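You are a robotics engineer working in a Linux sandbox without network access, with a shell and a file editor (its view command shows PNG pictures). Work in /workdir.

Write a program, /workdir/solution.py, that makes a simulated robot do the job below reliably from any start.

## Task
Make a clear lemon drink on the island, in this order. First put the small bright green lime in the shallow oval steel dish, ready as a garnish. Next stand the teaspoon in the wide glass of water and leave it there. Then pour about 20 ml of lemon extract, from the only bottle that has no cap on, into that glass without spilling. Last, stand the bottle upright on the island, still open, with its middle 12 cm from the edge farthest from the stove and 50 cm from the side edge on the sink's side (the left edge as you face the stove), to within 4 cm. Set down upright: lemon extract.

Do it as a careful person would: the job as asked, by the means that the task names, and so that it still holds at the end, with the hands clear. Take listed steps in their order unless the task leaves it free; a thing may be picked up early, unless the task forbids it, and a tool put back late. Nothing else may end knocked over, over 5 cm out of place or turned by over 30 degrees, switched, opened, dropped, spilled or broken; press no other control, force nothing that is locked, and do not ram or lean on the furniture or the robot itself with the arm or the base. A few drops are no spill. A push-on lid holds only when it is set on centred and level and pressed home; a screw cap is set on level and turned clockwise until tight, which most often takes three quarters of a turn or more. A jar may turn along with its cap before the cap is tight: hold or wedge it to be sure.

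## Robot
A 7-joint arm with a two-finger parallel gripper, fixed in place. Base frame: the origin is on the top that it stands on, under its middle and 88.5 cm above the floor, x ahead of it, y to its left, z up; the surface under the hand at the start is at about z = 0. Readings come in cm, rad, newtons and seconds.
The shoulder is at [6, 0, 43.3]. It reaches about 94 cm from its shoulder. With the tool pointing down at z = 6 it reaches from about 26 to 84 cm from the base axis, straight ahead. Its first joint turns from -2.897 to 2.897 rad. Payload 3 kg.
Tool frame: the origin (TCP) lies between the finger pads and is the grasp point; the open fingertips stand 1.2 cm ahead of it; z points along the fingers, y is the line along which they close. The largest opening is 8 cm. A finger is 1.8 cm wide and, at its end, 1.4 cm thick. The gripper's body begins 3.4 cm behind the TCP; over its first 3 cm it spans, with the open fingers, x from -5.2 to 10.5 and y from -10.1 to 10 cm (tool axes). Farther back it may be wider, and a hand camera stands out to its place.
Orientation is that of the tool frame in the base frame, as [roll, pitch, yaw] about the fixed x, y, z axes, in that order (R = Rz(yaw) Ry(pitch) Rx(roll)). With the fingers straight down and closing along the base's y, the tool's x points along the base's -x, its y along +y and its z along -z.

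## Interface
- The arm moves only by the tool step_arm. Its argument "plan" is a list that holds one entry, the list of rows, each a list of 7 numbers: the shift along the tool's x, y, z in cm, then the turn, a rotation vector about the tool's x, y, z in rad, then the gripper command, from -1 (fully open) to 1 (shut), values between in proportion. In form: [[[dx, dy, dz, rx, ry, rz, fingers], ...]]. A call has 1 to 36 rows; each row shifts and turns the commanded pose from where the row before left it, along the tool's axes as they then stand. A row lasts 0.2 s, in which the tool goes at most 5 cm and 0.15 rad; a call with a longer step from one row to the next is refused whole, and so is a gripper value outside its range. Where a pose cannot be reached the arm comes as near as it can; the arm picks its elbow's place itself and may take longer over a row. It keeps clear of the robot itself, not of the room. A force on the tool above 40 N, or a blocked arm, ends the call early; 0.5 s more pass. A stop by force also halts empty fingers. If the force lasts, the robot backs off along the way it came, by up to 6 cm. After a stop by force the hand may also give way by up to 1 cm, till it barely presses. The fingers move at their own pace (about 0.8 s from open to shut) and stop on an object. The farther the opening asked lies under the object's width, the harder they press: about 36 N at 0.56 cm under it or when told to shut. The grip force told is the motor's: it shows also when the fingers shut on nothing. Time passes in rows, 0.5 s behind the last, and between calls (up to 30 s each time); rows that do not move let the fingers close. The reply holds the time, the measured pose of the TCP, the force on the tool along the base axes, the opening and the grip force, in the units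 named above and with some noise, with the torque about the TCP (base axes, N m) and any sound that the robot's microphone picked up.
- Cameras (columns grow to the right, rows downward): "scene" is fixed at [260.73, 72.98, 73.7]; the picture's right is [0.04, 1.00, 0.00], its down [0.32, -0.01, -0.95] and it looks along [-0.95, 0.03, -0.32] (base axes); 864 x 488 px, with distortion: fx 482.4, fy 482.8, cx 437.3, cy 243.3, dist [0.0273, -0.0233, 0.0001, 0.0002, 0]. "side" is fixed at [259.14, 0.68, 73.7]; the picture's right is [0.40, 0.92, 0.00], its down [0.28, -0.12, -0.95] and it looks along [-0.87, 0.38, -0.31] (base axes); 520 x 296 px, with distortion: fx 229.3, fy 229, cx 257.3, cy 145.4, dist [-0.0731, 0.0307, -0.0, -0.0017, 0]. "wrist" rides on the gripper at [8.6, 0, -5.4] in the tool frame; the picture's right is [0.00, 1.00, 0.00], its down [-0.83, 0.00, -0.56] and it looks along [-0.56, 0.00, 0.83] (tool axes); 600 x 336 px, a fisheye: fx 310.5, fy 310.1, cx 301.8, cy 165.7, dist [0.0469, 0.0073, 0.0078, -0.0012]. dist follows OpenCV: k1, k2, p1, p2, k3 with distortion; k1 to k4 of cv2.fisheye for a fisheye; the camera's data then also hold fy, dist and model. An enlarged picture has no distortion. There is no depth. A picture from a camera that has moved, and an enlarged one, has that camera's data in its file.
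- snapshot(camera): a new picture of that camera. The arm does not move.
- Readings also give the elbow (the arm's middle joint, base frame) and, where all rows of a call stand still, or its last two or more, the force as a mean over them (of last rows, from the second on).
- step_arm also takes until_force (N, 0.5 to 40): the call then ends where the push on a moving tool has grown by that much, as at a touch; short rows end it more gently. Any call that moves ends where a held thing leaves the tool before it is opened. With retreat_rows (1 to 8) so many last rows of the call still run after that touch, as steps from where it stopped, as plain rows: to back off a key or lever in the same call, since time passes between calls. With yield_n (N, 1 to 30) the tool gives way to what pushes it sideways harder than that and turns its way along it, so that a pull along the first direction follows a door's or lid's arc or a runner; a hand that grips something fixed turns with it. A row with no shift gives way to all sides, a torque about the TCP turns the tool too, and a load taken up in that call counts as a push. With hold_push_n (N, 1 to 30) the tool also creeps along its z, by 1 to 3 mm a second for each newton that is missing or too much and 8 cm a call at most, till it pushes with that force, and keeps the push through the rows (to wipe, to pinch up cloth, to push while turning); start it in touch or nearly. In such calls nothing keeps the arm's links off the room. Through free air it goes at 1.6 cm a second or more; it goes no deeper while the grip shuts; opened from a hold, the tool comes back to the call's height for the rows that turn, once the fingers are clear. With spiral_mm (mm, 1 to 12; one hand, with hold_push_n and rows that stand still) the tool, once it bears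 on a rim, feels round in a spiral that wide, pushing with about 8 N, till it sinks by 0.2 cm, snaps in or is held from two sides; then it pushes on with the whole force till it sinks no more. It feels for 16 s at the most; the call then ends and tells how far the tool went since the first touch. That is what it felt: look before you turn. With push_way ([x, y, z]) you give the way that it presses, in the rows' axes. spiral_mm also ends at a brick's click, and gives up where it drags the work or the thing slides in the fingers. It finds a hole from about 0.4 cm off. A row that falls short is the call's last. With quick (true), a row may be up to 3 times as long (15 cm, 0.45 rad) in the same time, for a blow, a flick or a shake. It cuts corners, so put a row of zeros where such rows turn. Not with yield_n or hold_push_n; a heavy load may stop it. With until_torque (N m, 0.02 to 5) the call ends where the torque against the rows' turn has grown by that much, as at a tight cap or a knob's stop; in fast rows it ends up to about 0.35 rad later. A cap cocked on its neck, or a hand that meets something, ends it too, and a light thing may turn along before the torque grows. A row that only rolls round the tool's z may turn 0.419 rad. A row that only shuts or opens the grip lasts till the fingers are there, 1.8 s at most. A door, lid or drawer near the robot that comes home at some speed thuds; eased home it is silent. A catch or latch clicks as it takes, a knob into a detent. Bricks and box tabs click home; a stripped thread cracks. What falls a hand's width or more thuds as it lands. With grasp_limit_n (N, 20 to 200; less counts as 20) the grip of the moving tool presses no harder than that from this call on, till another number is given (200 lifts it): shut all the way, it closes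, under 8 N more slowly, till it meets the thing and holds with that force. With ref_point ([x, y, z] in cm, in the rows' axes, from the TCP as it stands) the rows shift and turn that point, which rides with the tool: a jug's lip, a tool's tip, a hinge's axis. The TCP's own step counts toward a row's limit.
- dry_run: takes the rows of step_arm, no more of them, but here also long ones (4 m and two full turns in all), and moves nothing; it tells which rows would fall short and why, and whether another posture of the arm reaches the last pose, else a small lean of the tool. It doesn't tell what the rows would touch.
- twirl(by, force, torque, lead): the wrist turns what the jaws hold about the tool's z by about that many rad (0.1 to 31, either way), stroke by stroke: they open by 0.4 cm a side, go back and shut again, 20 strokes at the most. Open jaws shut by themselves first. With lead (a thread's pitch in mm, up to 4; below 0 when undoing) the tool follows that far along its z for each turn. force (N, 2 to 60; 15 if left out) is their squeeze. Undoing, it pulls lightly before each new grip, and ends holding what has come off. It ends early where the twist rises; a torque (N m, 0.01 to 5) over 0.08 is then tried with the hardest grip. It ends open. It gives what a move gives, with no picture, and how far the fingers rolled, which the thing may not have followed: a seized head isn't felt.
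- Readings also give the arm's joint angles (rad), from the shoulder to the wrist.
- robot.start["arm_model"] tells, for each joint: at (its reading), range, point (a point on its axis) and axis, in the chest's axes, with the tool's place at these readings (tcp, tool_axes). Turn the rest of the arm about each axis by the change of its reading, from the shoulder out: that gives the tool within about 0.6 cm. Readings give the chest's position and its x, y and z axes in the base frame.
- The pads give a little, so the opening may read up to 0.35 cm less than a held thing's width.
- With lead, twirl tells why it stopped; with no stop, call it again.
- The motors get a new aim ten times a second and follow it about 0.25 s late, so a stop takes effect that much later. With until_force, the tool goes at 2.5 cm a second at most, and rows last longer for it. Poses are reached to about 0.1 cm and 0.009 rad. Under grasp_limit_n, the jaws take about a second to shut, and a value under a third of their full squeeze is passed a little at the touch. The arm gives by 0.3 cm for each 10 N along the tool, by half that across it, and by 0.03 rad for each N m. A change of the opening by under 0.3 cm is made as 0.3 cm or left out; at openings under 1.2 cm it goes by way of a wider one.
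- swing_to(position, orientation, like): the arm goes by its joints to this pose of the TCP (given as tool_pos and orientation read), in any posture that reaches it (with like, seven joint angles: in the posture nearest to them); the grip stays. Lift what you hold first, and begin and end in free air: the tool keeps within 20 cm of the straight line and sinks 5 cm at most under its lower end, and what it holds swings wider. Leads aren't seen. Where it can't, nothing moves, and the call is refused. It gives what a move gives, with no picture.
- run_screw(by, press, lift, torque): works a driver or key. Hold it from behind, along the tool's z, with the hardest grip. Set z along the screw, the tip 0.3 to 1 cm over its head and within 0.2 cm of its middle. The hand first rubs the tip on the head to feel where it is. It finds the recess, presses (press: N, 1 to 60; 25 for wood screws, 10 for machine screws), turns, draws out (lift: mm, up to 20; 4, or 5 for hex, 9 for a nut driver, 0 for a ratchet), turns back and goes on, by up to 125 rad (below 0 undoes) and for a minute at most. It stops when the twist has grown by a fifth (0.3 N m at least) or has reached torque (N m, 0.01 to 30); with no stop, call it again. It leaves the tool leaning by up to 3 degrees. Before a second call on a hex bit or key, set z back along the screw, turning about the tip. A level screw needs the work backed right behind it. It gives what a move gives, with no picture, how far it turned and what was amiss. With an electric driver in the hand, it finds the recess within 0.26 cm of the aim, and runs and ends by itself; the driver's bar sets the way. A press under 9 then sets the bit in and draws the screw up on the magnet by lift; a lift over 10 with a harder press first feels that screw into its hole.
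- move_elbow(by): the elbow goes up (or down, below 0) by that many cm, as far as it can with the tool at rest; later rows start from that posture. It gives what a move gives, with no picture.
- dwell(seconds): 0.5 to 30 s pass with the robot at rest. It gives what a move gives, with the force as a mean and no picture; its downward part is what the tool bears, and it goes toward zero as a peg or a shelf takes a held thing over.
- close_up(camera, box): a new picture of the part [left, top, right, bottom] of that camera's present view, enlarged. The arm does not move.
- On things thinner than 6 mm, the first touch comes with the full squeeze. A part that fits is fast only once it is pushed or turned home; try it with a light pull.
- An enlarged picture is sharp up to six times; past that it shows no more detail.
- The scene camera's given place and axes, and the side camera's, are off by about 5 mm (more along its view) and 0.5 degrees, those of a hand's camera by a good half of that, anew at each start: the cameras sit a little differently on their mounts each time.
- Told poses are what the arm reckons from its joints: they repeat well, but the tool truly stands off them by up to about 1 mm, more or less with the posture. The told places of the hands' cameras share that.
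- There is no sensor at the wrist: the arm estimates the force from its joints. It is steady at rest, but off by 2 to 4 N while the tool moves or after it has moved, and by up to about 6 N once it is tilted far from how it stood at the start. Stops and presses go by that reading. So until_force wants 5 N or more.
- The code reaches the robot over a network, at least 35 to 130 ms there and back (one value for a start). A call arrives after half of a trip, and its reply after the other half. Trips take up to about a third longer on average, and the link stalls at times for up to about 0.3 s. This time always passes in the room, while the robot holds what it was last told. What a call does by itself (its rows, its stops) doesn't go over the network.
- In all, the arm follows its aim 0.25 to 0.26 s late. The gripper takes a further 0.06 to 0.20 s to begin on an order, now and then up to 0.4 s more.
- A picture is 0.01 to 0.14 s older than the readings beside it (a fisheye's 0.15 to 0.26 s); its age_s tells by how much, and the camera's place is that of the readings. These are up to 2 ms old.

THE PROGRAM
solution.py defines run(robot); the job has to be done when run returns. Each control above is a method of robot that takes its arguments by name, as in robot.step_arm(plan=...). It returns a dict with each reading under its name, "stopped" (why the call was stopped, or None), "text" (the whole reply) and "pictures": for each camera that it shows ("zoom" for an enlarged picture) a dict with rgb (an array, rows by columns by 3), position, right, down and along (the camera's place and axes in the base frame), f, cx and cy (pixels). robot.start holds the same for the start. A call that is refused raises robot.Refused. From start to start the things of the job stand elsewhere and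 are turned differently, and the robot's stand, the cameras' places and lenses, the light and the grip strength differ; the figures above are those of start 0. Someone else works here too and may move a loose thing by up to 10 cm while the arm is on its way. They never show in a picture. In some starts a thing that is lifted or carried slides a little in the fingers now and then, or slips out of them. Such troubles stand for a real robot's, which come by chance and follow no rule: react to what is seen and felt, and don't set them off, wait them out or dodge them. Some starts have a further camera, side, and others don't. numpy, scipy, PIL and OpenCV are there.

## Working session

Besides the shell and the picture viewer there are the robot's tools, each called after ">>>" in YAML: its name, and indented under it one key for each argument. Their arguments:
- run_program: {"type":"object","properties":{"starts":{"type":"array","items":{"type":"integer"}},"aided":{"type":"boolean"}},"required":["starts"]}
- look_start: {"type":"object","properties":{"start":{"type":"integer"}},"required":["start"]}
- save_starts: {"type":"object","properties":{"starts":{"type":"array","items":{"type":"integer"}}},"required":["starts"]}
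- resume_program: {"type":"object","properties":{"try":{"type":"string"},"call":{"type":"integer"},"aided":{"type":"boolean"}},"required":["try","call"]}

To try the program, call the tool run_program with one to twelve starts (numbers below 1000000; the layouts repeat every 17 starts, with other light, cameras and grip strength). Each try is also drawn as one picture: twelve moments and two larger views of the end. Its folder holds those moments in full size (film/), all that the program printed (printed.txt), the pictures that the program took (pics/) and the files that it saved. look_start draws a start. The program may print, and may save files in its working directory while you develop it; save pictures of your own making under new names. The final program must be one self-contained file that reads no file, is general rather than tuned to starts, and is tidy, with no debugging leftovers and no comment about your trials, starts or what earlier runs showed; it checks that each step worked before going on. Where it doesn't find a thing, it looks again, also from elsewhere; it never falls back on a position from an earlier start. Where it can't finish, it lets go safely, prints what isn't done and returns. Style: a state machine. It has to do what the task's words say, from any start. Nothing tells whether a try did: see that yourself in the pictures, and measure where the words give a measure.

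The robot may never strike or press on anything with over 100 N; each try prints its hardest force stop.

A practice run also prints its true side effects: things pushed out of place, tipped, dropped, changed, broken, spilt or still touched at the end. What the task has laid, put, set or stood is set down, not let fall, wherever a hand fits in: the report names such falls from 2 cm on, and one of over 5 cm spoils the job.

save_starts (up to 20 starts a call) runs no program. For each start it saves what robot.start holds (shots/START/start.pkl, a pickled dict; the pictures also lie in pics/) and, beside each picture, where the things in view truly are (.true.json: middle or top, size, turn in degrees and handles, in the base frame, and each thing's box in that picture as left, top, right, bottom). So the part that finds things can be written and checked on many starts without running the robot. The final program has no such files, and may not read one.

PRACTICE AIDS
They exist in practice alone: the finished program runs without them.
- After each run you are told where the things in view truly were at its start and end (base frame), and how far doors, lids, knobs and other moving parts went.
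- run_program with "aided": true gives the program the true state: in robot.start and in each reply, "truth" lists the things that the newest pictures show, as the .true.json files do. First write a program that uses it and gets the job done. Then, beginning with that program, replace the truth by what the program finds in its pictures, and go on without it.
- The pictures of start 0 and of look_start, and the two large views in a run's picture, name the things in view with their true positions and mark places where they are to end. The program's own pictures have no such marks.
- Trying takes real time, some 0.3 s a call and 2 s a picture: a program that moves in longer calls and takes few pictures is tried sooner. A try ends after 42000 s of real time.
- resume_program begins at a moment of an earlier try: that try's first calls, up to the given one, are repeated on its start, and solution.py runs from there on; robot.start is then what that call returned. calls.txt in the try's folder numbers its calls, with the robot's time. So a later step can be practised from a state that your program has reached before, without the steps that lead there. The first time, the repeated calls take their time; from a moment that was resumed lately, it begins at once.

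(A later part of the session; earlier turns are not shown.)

```bash
cd /workdir && cat src/e_job.py
```

```text
# ---------------------------------------------------------------- the moves

HOVER = 27.0
LIME_GRIP_HEIGHT = 2.9
SPOON_GRIP_AT, SPOON_OPENING = -3.6, 3.6
BOTTLE_GRIP_HEIGHT, BOTTLE_GRIP_BACK = 4.5, 0.1
POUR_READY, POUR_FIRST, POUR_LIMIT = np.radians([56, 70, 108])
SWAY = 0.08  # how far the bottle may turn in the fingers when it slides
MOST_ML_PER_RAD = 250.0  # a little more than the bottle gives when it is tilted further


def lime_grip(lime, turn, pitch):
    """Three poses, as for each grip: high above with the thing in view, close by, and the grip."""
    R, grip = tool_frame(lime.angle + turn, pitch), point(lime.xy, LIME_GRIP_HEIGHT)
    near = grip - 6.0 * R[:, 2] + 2.0 * UP
    return [Leg(point(near, HOVER), R), Leg(near, R), Leg(grip, R)]


def spoon_grip(spoon, pitch, backwards):
    """The lower corners of the fingertips come down to the top on both sides of the handle."""
    R = tool_frame(spoon.angle + math.pi * backwards, pitch)
    grip = point(spoon.xy, 0.1) + (-1.0 if backwards else SPOON_GRIP_AT) * bearing(spoon.angle) - R @ [-0.9, 0, 1.2]
    return [Leg(point(grip, HOVER), R), Leg(grip + 7.0 * UP, R), Leg(grip, R)]


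def bottle_grip(bottle, heading, pitch, back):
    R = tool_frame(heading, pitch)
    grip = point(bottle.xy, BOTTLE_GRIP_HEIGHT) - BOTTLE_GRIP_BACK * bearing(heading)
    return [Leg(point(grip, HOVER) - 14.0 * bearing(heading), R), Leg(grip - back * R[:, 2], R), Leg(grip, R)]


def spoon_in_glass(glass, load, lean_to, lean, roll):
    """The pose in which the held spoon leans in the glass, its tip just over the floor."""
    *tip, radius = BALLS["spoon"][-1]
    R = rotation((lean_to + math.pi) * UP) @ rotation([0, math.pi / 2 - lean, 0]) @ rotation([roll, 0, 0])
    return load.put(tip, point(glass.xy, GLASS_FLOOR + radius + 0.25) - 1.0 * bearing(lean_to), R)


def pour_pose(xy, load, heading, towards, tilt):
    """The pose in which the held bottle is tilted towards the glass at xy, its lip low over it."""
    tilts = np.radians([0, 30, 56, 70, 85])
    place = (point(xy, np.interp(tilt, tilts, [17.5, 16.2, 14.0, 12.9, 12.0]))
             - np.interp(tilt, tilts, [8.0, 4.0, 1.0, 0.8, 0.6]) * bearing(towards))
    lip = BOTTLE_HEIGHT * UP + NECK_RADIUS * bearing(towards - heading)
    return load.put(lip, place, rotation(tilt * bearing(towards + math.pi / 2)) @ rotation(heading * UP))


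def pour_ways():
    """Costs, headings of the hand and directions of the tilt."""
    return [(0.05 * abs(abs(aside) - 46), heading, heading + math.radians(aside))
            for heading in degrees(0, 360, 15) for aside in (-70, -58, -46, -34, 34, 46, 58, 70)]


def pour_legs(xy, load, heading, towards):
    return [pour_pose(xy, load, heading, towards, tilt) for tilt in np.radians([0, 30, 56, 70, 85, 98])]


def carries(start, end, heights, shoulder):
    """Costs and legs of ways from pose to pose: up, across at some height, and down.

    A hand that has to turn far may also do so close to the robot, facing it.
    """
    turn = wrap(heading_of(end.R) - heading_of(start.R))
    outward = [math.atan2(*(p - shoulder)[1::-1]) for p in (start.p, (start.p + end.p) / 2, end.p)]
    ways = []
    for height, twist in itertools.product(heights, (turn, turn - math.copysign(2 * math.pi, turn))):
        if abs(twist) > 5.2:
            continue
        cost = 0.12 * (height - heights[0]) + 0.35 * abs(twist)
        up = Leg(point(start.p, max(start.p[2], height)), start.R)
        over = Leg(point(end.p, max(end.p[2], height)), end.R, twist)
        ways.append((cost, [up, over, end]))
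        for azimuth in outward:
            part = (azimuth + math.pi - heading_of(start.R)) % math.copysign(2 * math.pi, twist)
            if abs(twist) > 1.2 and abs(part) < abs(twist):
                via = Leg(point(shoulder + 41.0 * bearing(azimuth), (up.p[2] + over.p[2]) / 2),
                          rotation(part * UP) @ start.R, part)
                ways.append((cost + 0.6, [up, via, over._replace(twist=twist - part), end]))
    return ways


# ---------------------------------------------------------------- the job

CARRY_HEIGHTS = {None: (20,), "lime": (7, 12, 19), "spoon": (7, 12, 18), "bottle": (8.5, 13, 21)}
STEPS = ("put the lime in the dish", "stand the spoon in the glass",
         "pour the extract", "stand the bottle in its place")


class Job:
    """The state machine. Each state is a method that gives the name of the next one."""

    MOST_VISITS = 12
    MOST_FAILURES = 2

    def __init__(self, robot):
        self.robot = robot
        self.arm = Arm(robot)
        self.world = World()
        self.planner = Planner(self.arm, self.world)
        self.done = set()
        self.first_level = None
        self.tilt = POUR_FIRST
        self.failures = 0
        self.visits = Counter()

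    def run(self):
        state = "survey"
        while state != "finished":
            self.visits[state] += 1
            if self.visits[state] > self.MOST_VISITS:
                self.give_up()
                break
            try:
                state = getattr(self, state)()
            except (Trouble, self.robot.Refused) as trouble:
                print(f"{state}: {trouble}")
                state = self.recover(state)
        for number, step in enumerate(STEPS):
            if number not in self.done:
                print("not done:", step)

    def next_step(self):
        for number, state in enumerate(("pick_lime", "pick_spoon", "pick_bottle", "pick_bottle")):
            if number not in self.done:
                return state
        return "finished"

    # Looking

    def look(self):
        return self.arm.look().compare_with_wood(self.world.island)

    def swing_to(self, leg):
        """Brings the empty hand to a pose high over the island."""
        self.rise()
        self.arm.swing(leg, self.arm.kinematics.natural(leg.p[None], leg.R[None])[0])

    def rise(self, height=HOVER):
        if self.arm.pose.p[2] < height - 1:
            self.arm.move([Leg(point(self.arm.pose.p, height), self.arm.pose.R)])

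    def overlook(self, places):
        """Views from high above the places, as near to them as the arm gets at ease."""
        views = []
        for xy in places:
            R = tool_frame(math.pi, math.radians(70 if xy[0] < 40 else 82))
            p = point(xy, 45.0) - R @ CAMERA_PLACE
            out = p[:2] - 12 * R[:2, 2] - self.arm.kinematics.shoulder[:2]
            p[:2] += out * (np.clip(np.linalg.norm(out), 32, 70) / np.linalg.norm(out) - 1)
            try:
                self.swing_to(Leg(p, R))
            except self.robot.Refused:
                continue
            views.append(self.arm.look())
        return views

    def sight(self, name):
        """Looks for a thing round its last place, notes it, and gives how far it lies from there."""
        view, last = self.look(), self.world.things[name]
        if name == "bottle":
            seen, least = find_bottle_outline([view], last.xy), 0.3
        else:
            finder, least = FINDERS[name]
            seen = finder([view], Grid.around(last.xy, 21.0, 0.12))
        if seen.score < least or np.linalg.norm(seen.xy - last.xy) > 14:
            raise Trouble(f"the {name} does not show where it was")
        turned = wrap(seen.angle - last.angle) if name == "spoon" else wrap(2 * (seen.angle - last.angle)) / 2
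        self.world.things[name] = seen._replace(angle=last.angle + turned)
        return np.linalg.norm(seen.xy - last.xy) + abs(turned) * (6.0 if name == "spoon" else 1.0)

    def inspect(self, name, facing=None):
        """Brings the camera over a thing and sights it; tries other sides if it does not show."""
        load, tried = self.arm.load, []
        target = point(self.world.things[name].xy, {"glass": 7.0, "bottle": 5.0}.get(name, 2.0))
        while True:
            options = []
            for heading in degrees(0, 360, 15):
                shunned = sum(8 * (abs(wrap(heading - h)) < 0.9) for h in tried)
                shunned += 0 if facing is None else 3 * max(abs(wrap(heading - facing)) - 0.5, 0)
                for cost, end in self.look_poses(name, target, heading):
                    cost += shunned + 0.03 * np.linalg.norm(end.p - self.arm.pose.p)
                    options += [Option(cost + extra, legs, heading) for extra, legs in self.carries(end)]
            plan = self.planner.choose(options, f"look at the {name}", target=load and load.name)
            self.arm.move(plan.legs, self.pace())
            tried.append(plan.detail)
            try:
                return self.sight(name)
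            except Trouble:
                if len(tried) == 3 or self.arm.load is not load:
                    raise

    def look_poses(self, name, target, heading):
        """Costs and poses from which the target shows beside what the hand holds."""
        load = self.arm.load
        if not load:
            frames = [tool_frame(heading, math.radians(pitch)) for pitch in ((30, 88) if name == "bottle" else (62, 78))]
            return [(0.5 * k, Leg(aimed(R, target - 2.0 * R[:, 0], 32.0), R)) for k, R in enumerate(frames)]
        if load.name == "bottle":
            return [(0.1 * z, load.put(np.zeros(3), point(target, z) - back * bearing(heading), rotation(heading * UP)))
                    for z, back in ((7.0, 17.0), (11.0, 20.0), (17.0, 24.0))]
        frames = [tool_frame(heading, math.radians(pitch)) for pitch in (50, 65, 80)]
        shifts = [(0, -8.0, 0), (0, 8.0, 0)] if load.name == "spoon" else [(4.0, 0, 2.0)]
        return [(0.3 * k + 0.1 * far, Leg(aimed(R, target - R @ shift, far), R))
                for k, R in enumerate(frames) for shift in shifts for far in (22.0, 28.0)]

    def carries(self, end, heights=None):
        heights = heights or CARRY_HEIGHTS[self.arm.load and self.arm.load.name]
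        return carries(self.arm.pose, end, heights, self.arm.kinematics.shoulder)

    def pace(self):
        return 0.55 if self.arm.load and self.arm.load.name == "bottle" else 0.9

    # Taking and letting go

    def approach(self, name, grip, ways, opening):
        """Brings the open hand close to a thing, planning anew whenever the thing has moved."""
        self.rise()
        self.arm.fingers(opening)
        for _ in range(4):
            options = [Option(cost, grip(self.world.things[name], *way), way) for cost, *way in ways]
            for plan in self.planner.rank(options, target=name, swung=True)[:3]:
                try:
                    self.arm.swing(plan.legs[0], plan.posture)
                except self.robot.Refused:
                    continue
                if self.arm.reaches(plan.legs[1:]):
                    break
            else:
                raise Trouble(f"no clear way to take the {name}")
            if self.sight(name) < 1.2:
                self.arm.move(grip(self.world.things[name], *plan.detail)[1:2], 0.7)
                if self.sight(name) < 1.2:
                    return grip(self.world.things[name], *plan.detail)
                self.rise()
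        raise Trouble(f"the {name} does not stay in its place")

    def shut(self, name, widths, force):
        """Grips the thing between the fingers, checks its width and lifts it off the top."""
        self.arm.fingers(0.0, grasp_limit_n=force)
        self.arm.wait(0.5)
        if not widths[0] < self.arm.opening < widths[1]:
            raise Trouble(f"the fingers did not shut on the {name}")
        self.arm.load = Load.taken(name, self.arm.opening, self.arm.pose, self.world.things[name])
        self.failures = 0
        self.arm.move([Leg(self.arm.pose.p + 4.0 * UP, self.arm.pose.R)], 0.3)

    def check_grip(self):
        load = self.arm.load
        if has_slid(self.arm.look(at_load=True), load.name, load.frame(self.arm.pose)):
            self.failures = self.MOST_FAILURES
            raise Trouble(f"the {load.name} has slid in the fingers")

    def lower(self, leg, margin):
        """Lowers the load until it stands; raises if it meets something too high."""
        near = Leg(leg.p + (margin + 0.5) * UP, leg.R)
        if self.arm.pose.p[2] < near.p[2] or self.arm.feel(near, 0.5) < 0.6:
            self.arm.feel(Leg(leg.p - 0.8 * UP, leg.R), 0.2)
        if self.arm.pose.p[2] > leg.p[2] + margin:
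            self.arm.move([Leg(self.arm.pose.p + 3.0 * UP, leg.R)], 0.3)
            raise Trouble("something is in the way below")

    def release(self, opening, away):
        self.arm.load = None
        self.arm.fingers(opening)
        self.arm.move(away, 0.4)

    def stand(self, spots, what):
        """Sets the load down as it was taken, at the best of the spots (cost, xy, heading)."""
        load, options = self.arm.load, []
        opening = min(FULL_OPENING, load.width + 3.5)
        for (cost, xy, heading), back in itertools.product(spots, (4.5, 1.5)):
            end = load.put(np.zeros(3), point(xy, 0), rotation(heading * UP))
            clear = end.p - back * end.R[:, 2]
            away = [Leg(clear, end.R), Leg(point(clear, 20.0), end.R)]
            options += [Option(cost + extra + 0.6 * (back < 2), legs + away, Sighting(xy, heading, 0.0))
                        for extra, legs in self.carries(end)]
        plan = self.planner.choose(options, what, target=load.name, opening=opening)
        self.arm.move(plan.legs[:-3], self.pace())
        self.lower(plan.legs[-3], SLIDE + 0.5)
        self.world.things[load.name] = plan.detail
        higher = self.arm.pose.p - plan.legs[-3].p
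        self.release(opening, [Leg(leg.p + higher, leg.R) for leg in plan.legs[-2:]])

    def put_aside(self):
        """Sets the load down on a free spot near the hand, where it is easy to take again."""
        load, spots = self.arm.load, []
        below = load.frame(self.arm.pose).p
        for xy in below[:2] + lattice(*[np.arange(-24, 25, 6.0)] * 2):
            out = xy - self.arm.kinematics.shoulder[:2]
            room = min(self.world.island.inset(xy), self.world.distance(point(xy, 1.0)[None], [load.name])[0])
            cost = (0.1 * np.linalg.norm(xy - below[:2]) + 0.3 * max(abs(np.linalg.norm(out) - 56) - 10, 0)
                    + 0.5 * max(13.0 - room, 0))
            for heading in degrees(0, 360, 20) if room > 4.0 else ():
                askew = abs(wrap(heading - math.atan2(out[1], out[0]))) if load.name == "spoon" else 0.0
                spots.append((cost + 3.0 * max(askew - 1.0, 0), xy, heading))
        self.stand(sorted(spots, key=lambda spot: spot[0])[:300], "set it aside")

    # States

    def survey(self):
        """Finds the island's corner, the five things and what else stands in the way."""
        self.rise()
        self.arm.fingers(FULL_OPENING)
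        shift = 4.0 * bearing(2.4 * self.visits["survey"])[:2] * (self.visits["survey"] > 1)
        views = self.overlook(np.array([(8, -38), (-14, -52), (-10, -66), (12, -64)]) + shift)
        self.world.island = self.world.island or find_island(views)
        if not self.world.island:
            raise Trouble("the island's corner does not show")
        views += self.overlook([self.world.island.place(*spot) + shift for spot in (
            (40, 4), (60, 8), (76, 22), (74, 44), (56, 46), (54, 26), (36, 24), (36, 44))])
        for view in views:
            view.compare_with_wood(self.world.island)
        grid = Grid(self.world.island.corner, self.world.island.corner + [112, 62], 0.2)
        self.world.things = find_things(views, grid)
        self.world.map(views)
        self.review()
        return self.next_step()

    def goal(self):
        return self.world.island.place(GOAL_FROM_SIDE, GOAL_FROM_FAR)

    def review(self):
        """Ticks off the steps whose result shows in the latest sightings."""
        things = self.world.things
        off = rotation(-things["dish"].angle * UP) @ point(things["lime"].xy - things["dish"].xy, 0)
        results = {0: np.linalg.norm(off[:2] / DISH_AXES) < 0.6,
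                   1: "standing spoon" in things,
                   3: 2 in self.done and np.linalg.norm(things["bottle"].xy - self.goal()) < GOAL_TOLERANCE - 0.5}
        self.done = (self.done & {2}) | {number for number, holds in results.items() if holds}

    def pick_lime(self):
        ways = [(0.03 * abs(off) + 0.03 * abs(80 - pitch), math.radians(off + half), math.radians(pitch))
                for off in (0, -15, 15, -30, 30, -50, 50, 90) for half in (0, 180) for pitch in (90, 75, 60, 45)]
        legs = self.approach("lime", lime_grip, ways, FULL_OPENING)
        if self.arm.feel(legs[2], 0.35) > 0.6:
            raise Trouble("the hand met something on its way to the lime")
        self.shut("lime", (3.8, 6.3), 25.0)
        return "place_lime"

    def place_lime(self):
        self.inspect("dish")
        dish, load = self.world.things["dish"], self.arm.load
        options = []
        out = dish.xy - self.arm.kinematics.shoulder[:2]
        outward, taken = math.atan2(out[1], out[0]), pitch_of(load.R.T)
        for heading, pitch, short in itertools.product(outward + degrees(0, 360, 15),
                                                       np.radians([46, 52, 60, 75, 90]), (0.0, 1.0, 1.8)):
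            end = load.put(BALLS["lime"][0, :3], point(dish.xy, LIME_HEIGHT / 2 + DISH_FLOOR) - short * bearing(outward),
                           tool_frame(heading, pitch) @ load.R)
            cost = 2.3 * abs(pitch - taken) + 0.6 * abs(math.cos(heading - dish.angle)) + short ** 2
            options += [Option(cost + extra, legs) for extra, legs in self.carries(end)]
        plan = self.planner.choose(options, "reach the dish", target="lime", receiver="dish", opening=6.5)
        self.arm.move(plan.legs[:-1], self.pace())
        self.lower(plan.legs[-1], 2.0)
        self.world.things["lime"] = self.world.things["lime"]._replace(xy=dish.xy)
        self.release(load.width + 1.8, [Leg(self.arm.pose.p + 7.0 * UP, self.arm.pose.R)])
        return "check_lime"

    def check_lime(self):
        self.arm.fingers(FULL_OPENING)
        self.inspect("dish")
        self.sight("lime")
        self.review()
        return self.next_step()

    def pick_spoon(self):
        """A spoon that can only be taken backwards is first laid down the other way round."""
        ways = [(0.05 * abs(pitch - 58), math.radians(pitch), False) for pitch in (46, 52, 58, 64, 70, 76)]
        ways += [(8 + 0.05 * abs(pitch - 80), math.radians(pitch), True) for pitch in (60, 70, 80, 90)]
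        _, near, grip = self.approach("spoon", spoon_grip, ways, SPOON_OPENING)
        self.arm.move([near, Leg(grip.p + 1.0 * UP, grip.R)], 0.4)
        self.arm.feel(Leg(grip.p - 0.5 * UP, grip.R), 0.1)
        if self.arm.pose.p[2] > grip.p[2] + 0.45:
            raise Trouble("the hand met something on its way to the spoon")
        self.arm.move([Leg(self.arm.pose.p + 0.05 * UP, grip.R)], 0.2)
        self.shut("spoon", (0.2, 1.8), 40.0)
        return "place_spoon" if self.arm.load.R[2, 0] > 0.1 else "set_aside"

    def free_side(self):
        """The side of the glass where the spoon's handle is least in the way of the pour."""
        bottle, xy = self.world.things["bottle"], self.world.things["glass"].xy
        load = Load.taken("bottle", 2 * BOTTLE_RADIUS, bottle_grip(bottle, 0.0, math.radians(22), 0.0)[2], bottle)
        options = [Option(cost, pour_legs(xy, load, *way), way) for cost, *way in pour_ways()]
        plans = Planner(Arm(self.robot), self.world).rank(options, target="bottle", opening=4.6, swung=True)
        if not plans:
            raise Trouble("no clear way to pour")
        heading, towards = plans[0].detail
        return towards + math.copysign(math.pi / 2, heading - towards)

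    def place_spoon(self):
        confirmed = self.inspect("glass") < 1.0 and self.failures > 0
        self.check_grip()
        side = self.free_side()
        glass, load = self.world.things["glass"], self.arm.load
        options = []
        for lean_to, lean, roll in itertools.product(side + degrees(-180, 180, 15), (20, 12), (0, -35, 35, -70, 70)):
            inside = spoon_in_glass(glass, load, lean_to, math.radians(lean), math.radians(roll))
            above = Leg(inside.p + (GLASS_HEIGHT + 1.2) * UP, inside.R)
            away = Leg(inside.p - 3.0 * inside.R[:, 2] + 2.0 * UP, inside.R)
            cost = 2.5 * abs(wrap(lean_to - side)) + 0.02 * abs(roll) + 0.1 * (20 - lean)
            options += [Option(cost + extra, [*legs, inside, away], lean_to)
                        for extra, legs in self.carries(above, (above.p[2],))]
        plan = self.planner.choose(options, "reach the glass", target="spoon", receiver="glass", opening=2.4)
        *carry, inside, away = plan.legs
        self.arm.move(carry, 0.7)
        self.check_grip()
        if self.arm.feel(inside, 0.4) > 1.5 or not (confirmed or glass_stands_at(self.arm.look(), glass.xy)):
            self.arm.move([Leg(carry[-1].p, carry[-1].R)], 0.4)
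            raise Trouble("the spoon did not go into the glass")
        del self.world.things["spoon"]
        self.world.things["standing spoon"] = Sighting(glass.xy, plan.detail, 0.0)
        self.release(2.4, [away, Leg(point(away.p, 22.0), away.R)])
        return "check_spoon"

    def check_spoon(self):
        self.arm.fingers(FULL_OPENING)
        self.inspect("glass")
        views = [self.look()]
        p, R, _ = self.arm.pose
        sidesteps = [Option(0.0, [Leg(p + shift * R[:, 1], R)]) for shift in (-9.0, 9.0)]
        self.arm.move(self.planner.choose(sidesteps, "look at the spoon").legs)
        handle = find_standing_spoon([*views, self.look()], self.world.things["glass"].xy)
        if handle.score < HANDLE_SHOWS:
            raise Trouble("the spoon does not show in the glass")
        self.world.things["standing spoon"] = handle
        self.review()
        return self.next_step()

    def pick_bottle(self):
        ways = [(0.25 * abs(pitch - 21) + 0.3 * (7 - back), heading, math.radians(pitch), back)
                for heading in degrees(0, 360, 10) for pitch in (19, 23, 27) for back in (7.0, 5.0)]
        _, near, grip = self.approach("bottle", bottle_grip, ways, FULL_OPENING)
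        self.arm.move([near], 0.4)
        if self.arm.feel(grip, 0.35) > 0.6:
            raise Trouble("the hand met something on its way to the bottle")
        self.shut("bottle", (4.2, 5.1), 200.0)
        self.tilt = max(POUR_FIRST, self.tilt - SWAY)
        return "place_bottle" if 2 in self.done else "pour"

    def plan_pour(self):
        options = []
        for cost, *way in pour_ways():
            upright, *tilted = pour_legs(self.world.things["glass"].xy, self.arm.load, *way)
            options += [Option(cost + extra, legs + tilted, way) for extra, legs in self.carries(upright)]
        return self.planner.choose(options, "pour", target="bottle", receiver="glass")

    def pour(self):
        self.inspect("glass", facing=self.plan_pour().detail[0])
        self.check_grip()
        plan, xy, load = self.plan_pour(), self.world.things["glass"].xy, self.arm.load
        self.arm.move(plan.legs[:-5], self.pace())
        self.check_grip()
        upright, half_way, ready = pour_legs(xy, load, *plan.detail)[:3]
        self.arm.move([half_way, ready], 0.4)
        try:
            self.dose(xy, lambda tilt: pour_pose(xy, load, *plan.detail, tilt))
        finally:
            self.arm.move([ready, half_way, upright], 0.4)
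        self.done.add(2)
        return "place_bottle"

    def dose(self, xy, pose):
        """Tilts a little further each time, and back to read the water's level, till the dose is in."""
        view = self.arm.look(2.0)
        error = height_error(view, find_water(view, xy))
        missing = math.inf
        while True:
            level = find_water(view, xy, error)[2]
            self.first_level = self.first_level or level
            before, missing = missing, DOSE_ML - water_between(self.first_level, level)
            if missing < 1.5:
                return
            if self.tilt > POUR_LIMIT:
                raise Trouble("the bottle gives no more")
            nothing_came = before - missing < 0.7
            self.tilt += min(missing + 2.0 * nothing_came, DOSE_ML) / MOST_ML_PER_RAD
            way = [pose(tilt) for tilt in np.linspace(POUR_READY, self.tilt - 0.1, 4)]
            self.arm.move(way[1:], 0.45)
            self.arm.move([pose(self.tilt)], 0.1)
            self.arm.wait(3.0)
            self.arm.move(way[::-1], 0.45)
            earlier, view = view, self.arm.look(2.5)
            if not same_grip(earlier, view):
                self.tilt = max(POUR_FIRST, self.tilt - SWAY)

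    def place_bottle(self):
        spots = [(far * far, self.goal() + far * bearing(angle)[:2])
                 for far in (1.3, 2.4) for angle in degrees(0, 360, 45)]
        self.stand([(*spot, heading) for spot in [(0.0, self.goal()), *spots] for heading in degrees(0, 360, 15)],
                   "stand the bottle in its place")
        return "check_bottle"

    def check_bottle(self):
        self.inspect("bottle")
        self.review()
        return self.next_step()

    def recover(self, state):
        """After trouble: tries the state again while the load is held, else looks round anew."""
        self.failures += 1
        if self.arm.load:
            return state if self.failures < self.MOST_FAILURES and not state.startswith("pick") else "set_aside"
        return "clear_hand"

    def set_aside(self):
        self.put_aside()
        return "survey"

    def clear_hand(self):
        p, R, _ = self.arm.pose
        if p[2] < HOVER - 1:
            self.release(np.clip(self.arm.opening + 2.5, 2.4, FULL_OPENING), [Leg(p - 2.0 * R[:, 2] + 0.5 * UP, R)])
        return "survey"

    def give_up(self):
        """Leaves the hand empty and clear."""
        try:
            if self.arm.load:
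                self.put_aside()
            self.rise()
        except (Trouble, self.robot.Refused) as trouble:
            print(f"giving up: {trouble}")


def run(robot):
    Job(robot).run()
```

```bash
cd /workdir && cat src/c_see.py
```

```text
# ---------------------------------------------------------------- seeing

def project(cam, points):
    """Pixels of base-frame points in a fisheye or an enlarged (pinhole) picture."""
    d = np.asarray(points, float) - cam["position"]
    x, y, z = d @ cam["right"], d @ cam["down"], d @ cam["along"]
    if cam.get("model") == "fisheye":
        r = np.hypot(x, y) + 1e-9
        t = np.arctan2(r, z)
        k, t2 = cam["dist"], np.minimum(t * t, 2.0)
        scale = t * (1 + t2 * (k[0] + t2 * (k[1] + t2 * (k[2] + t2 * k[3])))) / r
    else:
        scale = 1 / np.maximum(z, 1e-3)
    return np.stack([cam["cx"] + cam["f"] * x * scale,
                     cam["cy"] + cam.get("fy", cam["f"]) * y * scale], -1)


def pixel_rays(cam):
    """Base-frame direction of every pixel of a fisheye picture."""
    height, width = cam["rgb"].shape[:2]
    x, y = np.meshgrid((np.arange(width) - cam["cx"]) / cam["f"],
                       (np.arange(height) - cam["cy"]) / cam["fy"])
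    r = np.hypot(x, y) + 1e-9
    t = np.linspace(0, 1.4, 200)
    k = cam["dist"]
    t = np.interp(r, t * (1 + k[0] * t**2 + k[1] * t**4 + k[2] * t**6 + k[3] * t**8), t)
    side = np.sin(t) / r
    return (np.stack([x * side, y * side, np.cos(t)], -1)
            @ np.array([cam["right"], cam["down"], cam["along"]]))


def lookup(image, pixels):
    """Bilinear samples of an image; zero outside it."""
    flat = np.asarray(pixels, np.float32).reshape(-1, 2)
    padded = np.pad(flat, ((0, -len(flat) % 1024), (0, 0))).reshape(-1, 1024, 2)
    values = cv2.remap(image, padded, None, cv2.INTER_LINEAR)
    return values.reshape(-1)[:len(flat)].reshape(np.shape(pixels)[:-1])


def blur(image, sigma):
    return cv2.GaussianBlur(np.asarray(image, np.float32), (0, 0), sigma)


def ramp(values, low, high):
    return np.clip((values - low) / (high - low), 0, 1).astype(np.float32)


class Grid:
    """A regular raster over a rectangle of the base frame; rows run along y."""

    def __init__(self, low, high, cell):
        self.low, self.cell = np.array(low, float), cell
        self.x, self.y = np.meshgrid(np.arange(low[0], high[0], cell),
                                     np.arange(low[1], high[1], cell))
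        self.free = np.ones(self.x.shape, bool)

    @classmethod
    def around(cls, centre, half, cell):
        return cls(np.array(centre[:2]) - half, np.array(centre[:2]) + half, cell)

    def at(self, z):
        return np.stack([self.x, self.y, np.full_like(self.x, z)], -1)

    def near(self, xy, radius):
        return np.hypot(self.x - xy[0], self.y - xy[1]) < radius

    def kernel_axes(self, half):
        n = int(half / self.cell) + 1
        return np.meshgrid(np.arange(-n, n + 1) * self.cell, np.arange(-n, n + 1) * self.cell)

    def peak(self, score):
        i = np.unravel_index(np.argmax(np.where(self.free, score, -1)), score.shape)
        return np.array([self.x[i], self.y[i]]), float(score[i])


class Island:
    """The corner between the edge farthest from the stove and the edge on the sink's side."""

    def __init__(self, corner, turn):
        self.corner = np.array(corner, float)
        self.axes = np.array([[math.cos(turn), math.sin(turn)], [-math.sin(turn), math.cos(turn)]])

    def place(self, from_side, from_far):
        return self.corner + np.array([from_side, from_far]) @ self.axes

    def inset(self, points):
        """How far points lie inside the two edges."""
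        return ((np.asarray(points)[..., :2] - self.corner) @ self.axes.T).min(-1)


class View:
    """A wrist picture, with maps of what in it differs from the bare wooden top."""

    def __init__(self, cam, hidden):
        self.cam = cam
        self.edges = None
        logs = np.log(blur(cam["rgb"], 0.7) + 4)
        self.light = logs[..., 1].copy()
        self.red = logs[..., 0] - logs[..., 1]
        self.yellow = logs[..., 1] - logs[..., 2]
        self.clear = np.ones(self.light.shape, np.float32)
        for points in hidden:
            outline = cv2.convexHull(np.round(project(cam, points)).astype(np.int32))
            cv2.fillConvexPoly(self.clear, outline, 0)
        self.clear = cv2.erode(self.clear, np.ones((9, 9), np.uint8), borderValue=0)

    def compare_with_wood(self, island):
        rays = pixel_rays(self.cam)
        origin = self.cam["position"]
        reach = origin[2] / np.maximum(-rays[..., 2], 1e-3)
        inset = island.inset(origin + rays * reach[..., None])
        on_top = (self.clear > 0) & (inset > 0.7) & (reach < 90)
        wood = on_top & (self.red > 0) & (self.yellow > 0.12) & (self.yellow < 0.6)
        if wood.sum() < 500:
            wood = self.clear > 0
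        wood &= self.light >= np.percentile(self.light[wood], 45)
        self.wood_light = np.median(self.light[wood])
        self.redder = self.red - np.median(self.red[wood])
        self.yellower = self.yellow - np.median(self.yellow[wood])
        self.tint = np.hypot((blur(self.redder, 0.8) - 0.25 * blur(self.yellower, 0.8)) / 0.05,
                             blur(self.yellower, 0.8) / 0.15)
        wood = on_top & (self.tint < 0.8)
        wood &= self.light > np.percentile(self.light[self.clear > 0], 90) - 0.75
        spread = 2.0 * self.cam["f"] / origin[2]
        for slack in (0.03, 0.06, 0.09, None):
            level = sum(weight * blur(self.light * wood, spread * k) for k, weight in ((1, 1), (3, 0.02)))
            level /= sum(weight * blur(wood, spread * k) for k, weight in ((1, 1), (3, 0.02))) + 1e-6
            if slack:
                wood = on_top & (self.tint < 0.8) & (self.light > level - slack) & (level > 1)
        level = np.where(level > 1, level, self.wood_light)
        unlike_wood = ramp(np.abs(level - self.light), 0.1, 0.3)
        unlike_floor = ramp(self.light - level, -0.75, -0.55)
        unlike = np.minimum(np.where(inset > -0.8, unlike_wood, 1), np.where(inset < 0.8, unlike_floor, 1))
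        self.stuff = np.maximum(unlike, ramp(self.tint, 0.8, 1.6) * (inset > 0) + ramp(self.tint, 1.4, 2.2) * (inset <= 0))
        self.board = ramp(self.redder, 0.03, 0.08) * ramp(self.redder, 0.6, 0.45) * ramp(self.yellower, 0.25, 0.15)
        self.green = ramp(-self.redder, 0.14, 0.24) * ramp(self.yellower, 0.15, 0.35)
        self.grey = ramp(-self.yellower, 0.07, 0.17) * ramp(-self.redder, -0.02, 0.03)
        return self

    def read(self, name, points):
        return lookup(getattr(self, name), project(self.cam, points))


def blend(views, name, points):
    """Mean of a map over the views that show the points; less where only one of several does."""
    total = weight = 0
    for view in views:
        pixels = project(view.cam, points)
        seen = lookup(view.clear, pixels)
        total = total + seen * lookup(getattr(view, name), pixels)
        weight = weight + seen
    return (total / np.maximum(weight, min(2, len(views)))).astype(np.float32)


def correlate(image, kernel):
    return cv2.filter2D(np.asarray(image, np.float32), -1, np.asarray(kernel, np.float32),
                        borderType=cv2.BORDER_CONSTANT)


def contrast_kernel(inside, outside):
    return inside / inside.sum() - outside / outside.sum()


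def match_turned(grid, image, kernel_at, half, angles):
    """Best place, turn and score of a template that is drawn along its own x axis."""
    x, y = grid.kernel_axes(half)
    best = (None, 0.0, -np.inf)
    for angle in angles:
        c, s = math.cos(angle), math.sin(angle)
        xy, score = grid.peak(correlate(image, kernel_at(c * x + s * y, c * y - s * x)))
        if score > best[2]:
            best = (xy, float(angle), score)
    return best


def find_island(views):
    """Fits the two edges where bright wood gives way to the floor."""
    def edge(points, inward):
        total = weight = 0
        for view in views:
            inner, outer = points + 0.35 * inward, points - 0.35 * inward
            beyond = points - 2.0 * inward
            seen = view.read("clear", inner) * view.read("clear", beyond) > 0.99
            drop = np.minimum(view.read("light", inner) - view.read("light", outer),
                              view.read("light", inner) - view.read("light", beyond))
            wooden = view.read("yellow", inner) > 0.12
            total = total + (np.clip(drop, 0, 0.8) * seen * wooden).sum(-1)
            weight = weight + seen.sum(-1)
        return total / (weight + 10)

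    def line(offsets, along, run, inward):
        return offsets[:, None, None] * inward + along[None, :, None] * run

    best = (0, None)
    for turn in degrees(-4, 4.1, 0.5):
        run, inward = rotation([0, 0, turn]).T[:2]
        offsets = np.arange(-100, -30, 0.2)
        scores = edge(line(offsets, np.arange(-5, 60, 1.0), run, inward), inward)
        if scores.max() > best[0]:
            best = (scores.max(), (turn, offsets[scores.argmax()]))
    if best[0] < 0.25:
        return None
    turn, far = best[1]
    run, inward = rotation([0, 0, turn]).T[:2]
    offsets = np.arange(-45, 0, 0.2)
    scores = edge(line(offsets, far + np.arange(2, 28, 0.5), inward, run), run)
    if scores.max() < 0.25:
        return None
    return Island((offsets[scores.argmax()] * run + far * inward)[:2], turn)


Sighting = namedtuple("Sighting", "xy angle score")


def lime_kernel(x, y):
    r = np.hypot(x / 2.8, y / 2.35)
    return contrast_kernel(ramp(r, 1.05, 0.9), 1.0 * ((r > 1.05) & (r < 1.5)))


def find_lime(views, grid):
    green = blend(views, "green", grid.at(LIME_HEIGHT / 2))
    return Sighting(*match_turned(grid, green, lime_kernel, 4.5, degrees(0, 180, 15)))


def dish_kernel(x, y):
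    r = np.hypot(x / DISH_AXES[0], y / DISH_AXES[1])
    return contrast_kernel(1.0 * ((r < 1) & (r > 0.55)), 1.0 * ((r > 1.02) & (r < 1.3)))


def find_dish(views, grid):
    """Grey steel, or the lime that covers it."""
    steel = np.maximum(*(blend(views, name, grid.at(DISH_HEIGHT - 0.3)) for name in ("grey", "green")))
    return Sighting(*match_turned(grid, steel, dish_kernel, 9, degrees(0, 180, 10)))


def spoon_kernel(x, y):
    bowl = (np.hypot((x - 4.8) / 2.25, y / 1.4) - 1) * 1.5
    handle = np.hypot(x - np.clip(x, -6.6, 3), y) - 0.35
    gap = np.minimum(bowl, handle)
    parts = [(ramp(bowl, 0.1, -0.1), (gap > 0.35) & (gap < 1.5) & (x > 2)),
             (ramp(handle, 0.1, -0.1) * (x < 2), (gap > 0.35) & (gap < 1.5) & (x <= 2))]
    return sum(contrast_kernel(inside, 1.0 * outside) for inside, outside in parts) / 2


def find_spoon(views, grid):
    """The angle points from the handle to the bowl."""
    stuff = blend(views, "stuff", grid.at(0.7))
    _, angle, _ = match_turned(grid, stuff, spoon_kernel, 9, degrees(0, 360, 5))
    return Sighting(*match_turned(grid, stuff, spoon_kernel, 9, angle + degrees(-4, 5, 1)))


def ring_evidence(view, grid, z, radius):
    """How well edges in the view follow a level circle round each cell, and how much of it shows."""
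    points = grid.at(z)
    seen = cv2.erode(view.read("clear", points), np.ones((5, 5), np.uint8)) > 0.99
    energy = strength = 0
    for name, gain in (("light", 1.0), ("yellow", 1.5)):
        dy, dx = np.gradient(blur(view.read(name, points), 0.7) * gain, grid.cell)
        energy = energy + (dx + 1j * dy) ** 2
        strength = strength + dx * dx + dy * dy
    energy = energy * seen / (strength + 0.3 ** 2)
    x, y = grid.kernel_axes(radius + 0.6)
    ring = np.exp(-0.5 * ((np.hypot(x, y) - radius) / 0.18) ** 2)
    ring /= ring.sum()
    double = 2 * np.arctan2(y, x)
    fit = correlate(energy.real, ring * np.cos(double)) + correlate(energy.imag, ring * np.sin(double))
    return fit, correlate(seen, ring)


def find_glass(views, grid, radius=GLASS_RADIUS, height=GLASS_HEIGHT):
    """A round rim with nothing coloured inside it."""
    fits, shown = zip(*(ring_evidence(view, grid, height - 0.1, radius - 0.12) for view in views))
    score = sum(fits) / np.maximum(sum(shown), 0.7 if len(views) == 1 else 1.5)
    disc = np.hypot(*grid.kernel_axes(radius)) < radius - 0.4
    hue = correlate(ramp(blend(views, "tint", grid.at(height)), 1.5, 2.5), disc / disc.sum())
    xy, score = grid.peak(score * (1 - hue))
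    return Sighting(xy, 0.0, score)


def edge_evidence(view, curves):
    """How well edges in the view run along curves (..., points, 3), and how much of them shows."""
    if view.edges is None:
        energy = strength = 0
        for image in (view.light, 1.5 * view.yellow):
            dy, dx = np.gradient(blur(image, 1.2))
            energy = energy + (dx + 1j * dy) ** 2
            strength = strength + dx * dx + dy * dy
        energy = energy / (strength + 0.018 ** 2)
        view.edges = [blur(part, 1.0) for part in (energy.real, energy.imag)]
    pixels = project(view.cam, curves)
    along = np.gradient(pixels, axis=-2)
    double = 2 * np.arctan2(along[..., 1], along[..., 0])
    seen = lookup(view.clear, pixels)
    fit = -lookup(view.edges[0], pixels) * np.cos(double) - lookup(view.edges[1], pixels) * np.sin(double)
    return (fit * seen).mean(-1), seen.mean(-1)


def bottle_evidence(view, places):
    """How well an upright bottle at each place (..., 3) fits the edges in a view, and how much of it shows."""
    away = places - view.cam["position"]
    distance = np.linalg.norm(away[..., :2], axis=-1, keepdims=True)
    toward = np.arctan2(-away[..., 1], -away[..., 0])[..., None]

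    def curve(radius, z, angle):
        radius, z, angle = np.broadcast_arrays(radius, z, toward + angle)
        return places[..., None, :] + np.stack([radius * np.cos(angle), radius * np.sin(angle), z], -1)

    flank = np.arccos(np.minimum(BOTTLE_RADIUS / np.maximum(distance, 1e-3), 1))
    aslant = min(1.0, float(distance.mean()) / 10)
    parts = [(weight * aslant, curve(radius, heights, side * flank)) for side in (-1, 1) for weight, radius, heights in (
        (1.0, BOTTLE_RADIUS - 0.05, np.linspace(0.6, BOTTLE_SHOULDER, 12)),
        (0.3, NECK_RADIUS - 0.08, np.linspace(NECK_START, BOTTLE_HEIGHT, 4)))]
    parts += [(0.4, curve(BOTTLE_RADIUS, z, np.linspace(-1.1, 1.1, 9))) for z in (0.3, *LABEL)]
    parts.append((0.5, curve(NECK_RADIUS - 0.1, BOTTLE_HEIGHT, degrees(0, 360, 30))))
    return sum(weight * np.array(edge_evidence(view, points)) for weight, points in parts) / sum(w for w, _ in parts)


def find_bottle_outline(views, xy, half=3.0):
    """The best fit of a bottle's outline near xy."""
    for half, cell in ((half, 0.25), (0.3, 0.06)):
        grid = Grid.around(xy, half, cell)
        fit, shown = sum(bottle_evidence(view, grid.at(0.0)) for view in views)
        xy, score = grid.peak(fit / np.maximum(shown, 0.7 if len(views) == 1 else 2.0))
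    return Sighting(xy, 0.0, score)


def bottle_outlines(views, grid):
    """The fit of a bottle's outline to each thing of about a bottle's width."""
    r = np.hypot(*grid.kernel_axes(4.0))
    body = np.mean([blend(views, "stuff", grid.at(z)) for z in (1.5, 3.0, 4.5)], 0)
    blobs = correlate(body, contrast_kernel(ramp(r, 2.45, 2.25), 1.0 * ((r > 2.7) & (r < 3.9))))
    for _ in range(14):
        xy, _ = grid.peak(blobs)
        blobs[grid.near(xy, 4.0)] = -1
        yield find_bottle_outline(views, xy, 2.0)


def find_bottle(views, grid):
    """Of all that has a bottle's outline, the one whose top is as see-through as it is without a cap."""
    found = []
    for seen in bottle_outlines(views, grid):
        top = circle(seen.xy, [0.4, 0.9], BOTTLE_HEIGHT, degrees(0, 360, 45))
        cap = ramp(blend(views, "tint", top), 1.0, 2.0).mean()
        cap = max(cap, ramp(blend(views, "tint", top * [1, 1, 0.15]), 1.6, 2.6).mean())
        found.append(seen._replace(score=seen.score * (1 - cap)))
    return max(found, key=lambda seen: seen.score)


def handle_line(xy, angle, lean, along):
    """Points of a spoon that leans on the glass's rim towards the angle, counted from the rim."""
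    rest = point(xy, GLASS_HEIGHT) + (GLASS_RADIUS - 0.4) * bearing(angle)
    return rest + np.asarray(along)[:, None] * (math.sin(lean) * bearing(angle) + math.cos(lean) * UP)


def find_standing_spoon(views, xy):
    """The handle that sticks out of the glass; the angle is the way it leans."""
    best = Sighting(xy, 0.0, -np.inf)
    for angle, lean in itertools.product(degrees(0, 360, 2), degrees(22, 40, 4)):
        line = handle_line(xy, angle, lean, np.linspace(0.6, 3.2, 10))
        aside = 0.95 * bearing(angle + math.pi / 2)
        on, left, right = blend(views, "stuff", np.array([line, line + aside, line - aside]))
        score = float(np.mean(on - (left + right) / 2))
        if score > best.score:
            best = Sighting(xy, angle, score)
    return best


# Each thing's finder, and the least score at which it counts as seen.
FINDERS = {"lime": (find_lime, 0.45), "dish": (find_dish, 0.35), "spoon": (find_spoon, 0.4),
           "glass": (find_glass, 0.14), "bottle": (find_bottle, 0.28)}
HANDLE_SHOWS = 0.42


def find_things(views, grid):
    """All five things. The harder ones are sought only where the easier ones are not."""
    things = {}

    def seek(name):
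        finder, least = FINDERS[name]
        things[name] = finder(views, grid)
        if things[name].score < least:
            raise Trouble(f"the {name} does not show")

    for names in (("lime", "dish", "glass"), ("bottle",)):
        for name in names:
            seek(name)
        for name in names:
            grid.free &= ~grid.near(things[name].xy, 5.0)
    handle = find_standing_spoon(views, things["glass"].xy)
    if handle.score > HANDLE_SHOWS:
        things["standing spoon"] = handle
    else:
        seek("spoon")
    return things


def water_radius(z):
    return 3.0 + 0.07 * z


def water_between(low, high):
    return math.pi * water_radius((low + high) / 2) ** 2 * (high - low)


def hue_across(view, middles, radii, profile, sigma):
    """How well the hue across level circles follows a profile of (offset, weight)."""
    hue = blur(2 * view.red + view.yellow, sigma)
    total, seen = 0, True
    for offset, weight in profile:
        ring = circle(middles.T[:2, :, None], radii + offset, middles[:, 2], degrees(0, 360, 2))
        pixels = project(view.cam, ring)
        total, seen = total + weight * lookup(hue, pixels), seen & (lookup(view.clear, pixels) > 0.99)
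    return (np.clip(total, -0.1, 0.4) * seen).sum(-1) / np.maximum(seen.sum(-1), 90)


def find_water(view, xy, error=0.0):
    """From close above: the middle of the water's surface, in a view that overstates heights by the error."""
    middle = point(xy, 6.7 + error)
    for half, cell, width in ((1.5, 0.15, 0.14), (0.24, 0.04, 0.05), (0.06, 0.01, 0.04), (0.016, 0.004, 0.04)):
        middles = middle + lattice(*[np.arange(-half, half + cell / 2, cell)] * 3)
        radii = water_radius(middles[:, 2] - error)
        scores = hue_across(view, middles, radii, ((-width, -1), (width, 1)), 25 * width)
        middle = middles[scores.argmax()]
    if scores.max() < 0.08 or np.linalg.norm(middle[:2] - xy) > 1.3:
        raise Trouble("the water does not show below the bottle")
    return middle - error * UP


def height_error(view, xy):
    """By how much the view overstates the height of the glass's rim."""
    errors = np.arange(-1.3, 1.3, 0.01)
    middles = point(xy, GLASS_HEIGHT - 0.1) + errors[:, None] * UP
    profile = ((-0.17, 0.5), (-0.06, -0.5), (0.06, -0.5), (0.17, 0.5))
    scores = hue_across(view, middles, np.array(GLASS_RADIUS - 0.115), profile, 1.5)
    if scores.max() < 0.05:
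        raise Trouble("the glass's rim does not show")
    return errors[scores.argmax()]


def outline_fit(view, frame, curves, shifts):
    """How well curves, given in a frame, fit the edges in the view at each shift."""
    fit, shown = np.mean([edge_evidence(view, frame.p + (curve + shifts[:, None]) @ frame.R.T)
                          for curve in curves], 0)
    return fit / np.maximum(shown, 0.5)


def glass_stands_at(view, xy):
    """From close beside it: whether the glass's rim and flanks are at xy."""
    away = view.cam["position"][:2] - xy
    heights = np.linspace(3.0, GLASS_HEIGHT - 0.3, 20)
    radii = water_radius(heights) + 0.22
    curves = [circle((0, 0), GLASS_RADIUS - 0.1, GLASS_HEIGHT - 0.1, degrees(0, 360, 10))]
    for side in (-1, 1):
        angles = math.atan2(away[1], away[0]) + side * np.arccos(np.minimum(radii / np.linalg.norm(away), 1))
        curves.append(np.column_stack([radii * np.cos(angles), radii * np.sin(angles), heights]))
    shifts = lattice(*[np.arange(-1.2, 1.21, 0.08)] * 2, np.arange(-0.75, 0.76, 0.15))
    return outline_fit(view, Leg(point(xy, 0), np.eye(3)), curves, shifts).max() > 0.45


def has_slid(view, name, frame):
    """Whether the held spoon or bottle clearly shows elsewhere than in the frame where it was taken."""
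    angles = degrees(0, 360, 12)
    if name == "spoon":
        x, y = np.cos(angles), np.sin(angles)
        curves, least, margin = [np.column_stack([4.75 + 2.25 * x, 1.42 * y, 1.15 - 0.2 * x])], 0.42, 0.2
    else:
        curves, least, margin = [circle((0, 0), radius - wall, z, angles) for wall in (0, 0.21) for radius, z in (
            (NECK_RADIUS, BOTTLE_HEIGHT), (NECK_RADIUS, NECK_START), (BOTTLE_RADIUS, BOTTLE_SHOULDER - 0.07))], 0, 0.05
    shifts = lattice(np.arange(-1.0, 1.21, 0.05), np.arange(-0.6, 0.61, 0.05), np.arange(-3.5, 1.11, 0.15))
    scores = outline_fit(view, frame, curves, shifts)
    in_place = scores[shifts[:, 2] > (-1.5 if name == "spoon" else -0.9)].max()
    return in_place < max(least, scores.max() - margin)


def same_grip(before, after):
    """Whether the edges of the held thing, which the views mask out, lie alike in both."""
    slopes = [np.array(np.gradient(blur(view.light, 1.5))) * (1 - view.clear) for view in (before, after)]
    a, b = (slope / (np.hypot(*slope) + 0.01) for slope in slopes)
    return np.sum(a * b) > 0.5 * np.linalg.norm(a) * np.linalg.norm(b)


def height_map(views, grid, known):
    """Tops of the other things on the island, from their outlines. Known ones are left out."""
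    masks = []
    for view in views:
        mask = view.clear.copy()
        for x, y, radius, top in known:
            shell = circle((x, y), radius + 0.5, [0.0, top], degrees(0, 360, 30)).reshape(-1, 3)
            if ((shell - view.cam["position"]) @ view.cam["along"]).min() > 0:
                cv2.fillConvexPoly(mask, cv2.convexHull(np.round(project(view.cam, shell)).astype(np.int32)), 0)
        masks.append(mask)
    heights = np.zeros(grid.x.shape, np.float32)
    feet = np.zeros(grid.x.shape, bool)
    for z in np.arange(0.75, TALLEST, 0.5):
        least, count = np.ones_like(heights), 0
        for view, mask in zip(views, masks):
            pixels = project(view.cam, grid.at(z))
            seen = lookup(mask, pixels) > 0.99
            solid = lookup(view.stuff, pixels) * (1 - (z > 3.0) * lookup(view.board, pixels))
            least = np.where(seen, np.minimum(least, solid), least)
            count = count + seen
        layer = np.uint8(blur(least * (count >= 2), 0.7) > 0.5)
        layer = cv2.morphologyEx(layer, cv2.MORPH_OPEN, np.ones((3, 3), np.uint8)) > 0
        heights[layer] = z + 0.25
        feet |= layer & (z < 4.5)
    return heights * ndimage.binary_dilation(feet, iterations=3)


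def flatten_caps(heights, cell):
    """Outlines seen from above overstate low things: a patch as small as a loose cap gets a cap's height."""
    labels, count = ndimage.label(heights)
    small = np.bincount(labels.ravel()) * cell ** 2 < 14
    low = ndimage.maximum(heights, labels, np.arange(count + 1)) < 9.5
    return np.where((small & low)[labels], np.minimum(heights, CAP_HEIGHT), heights)
```

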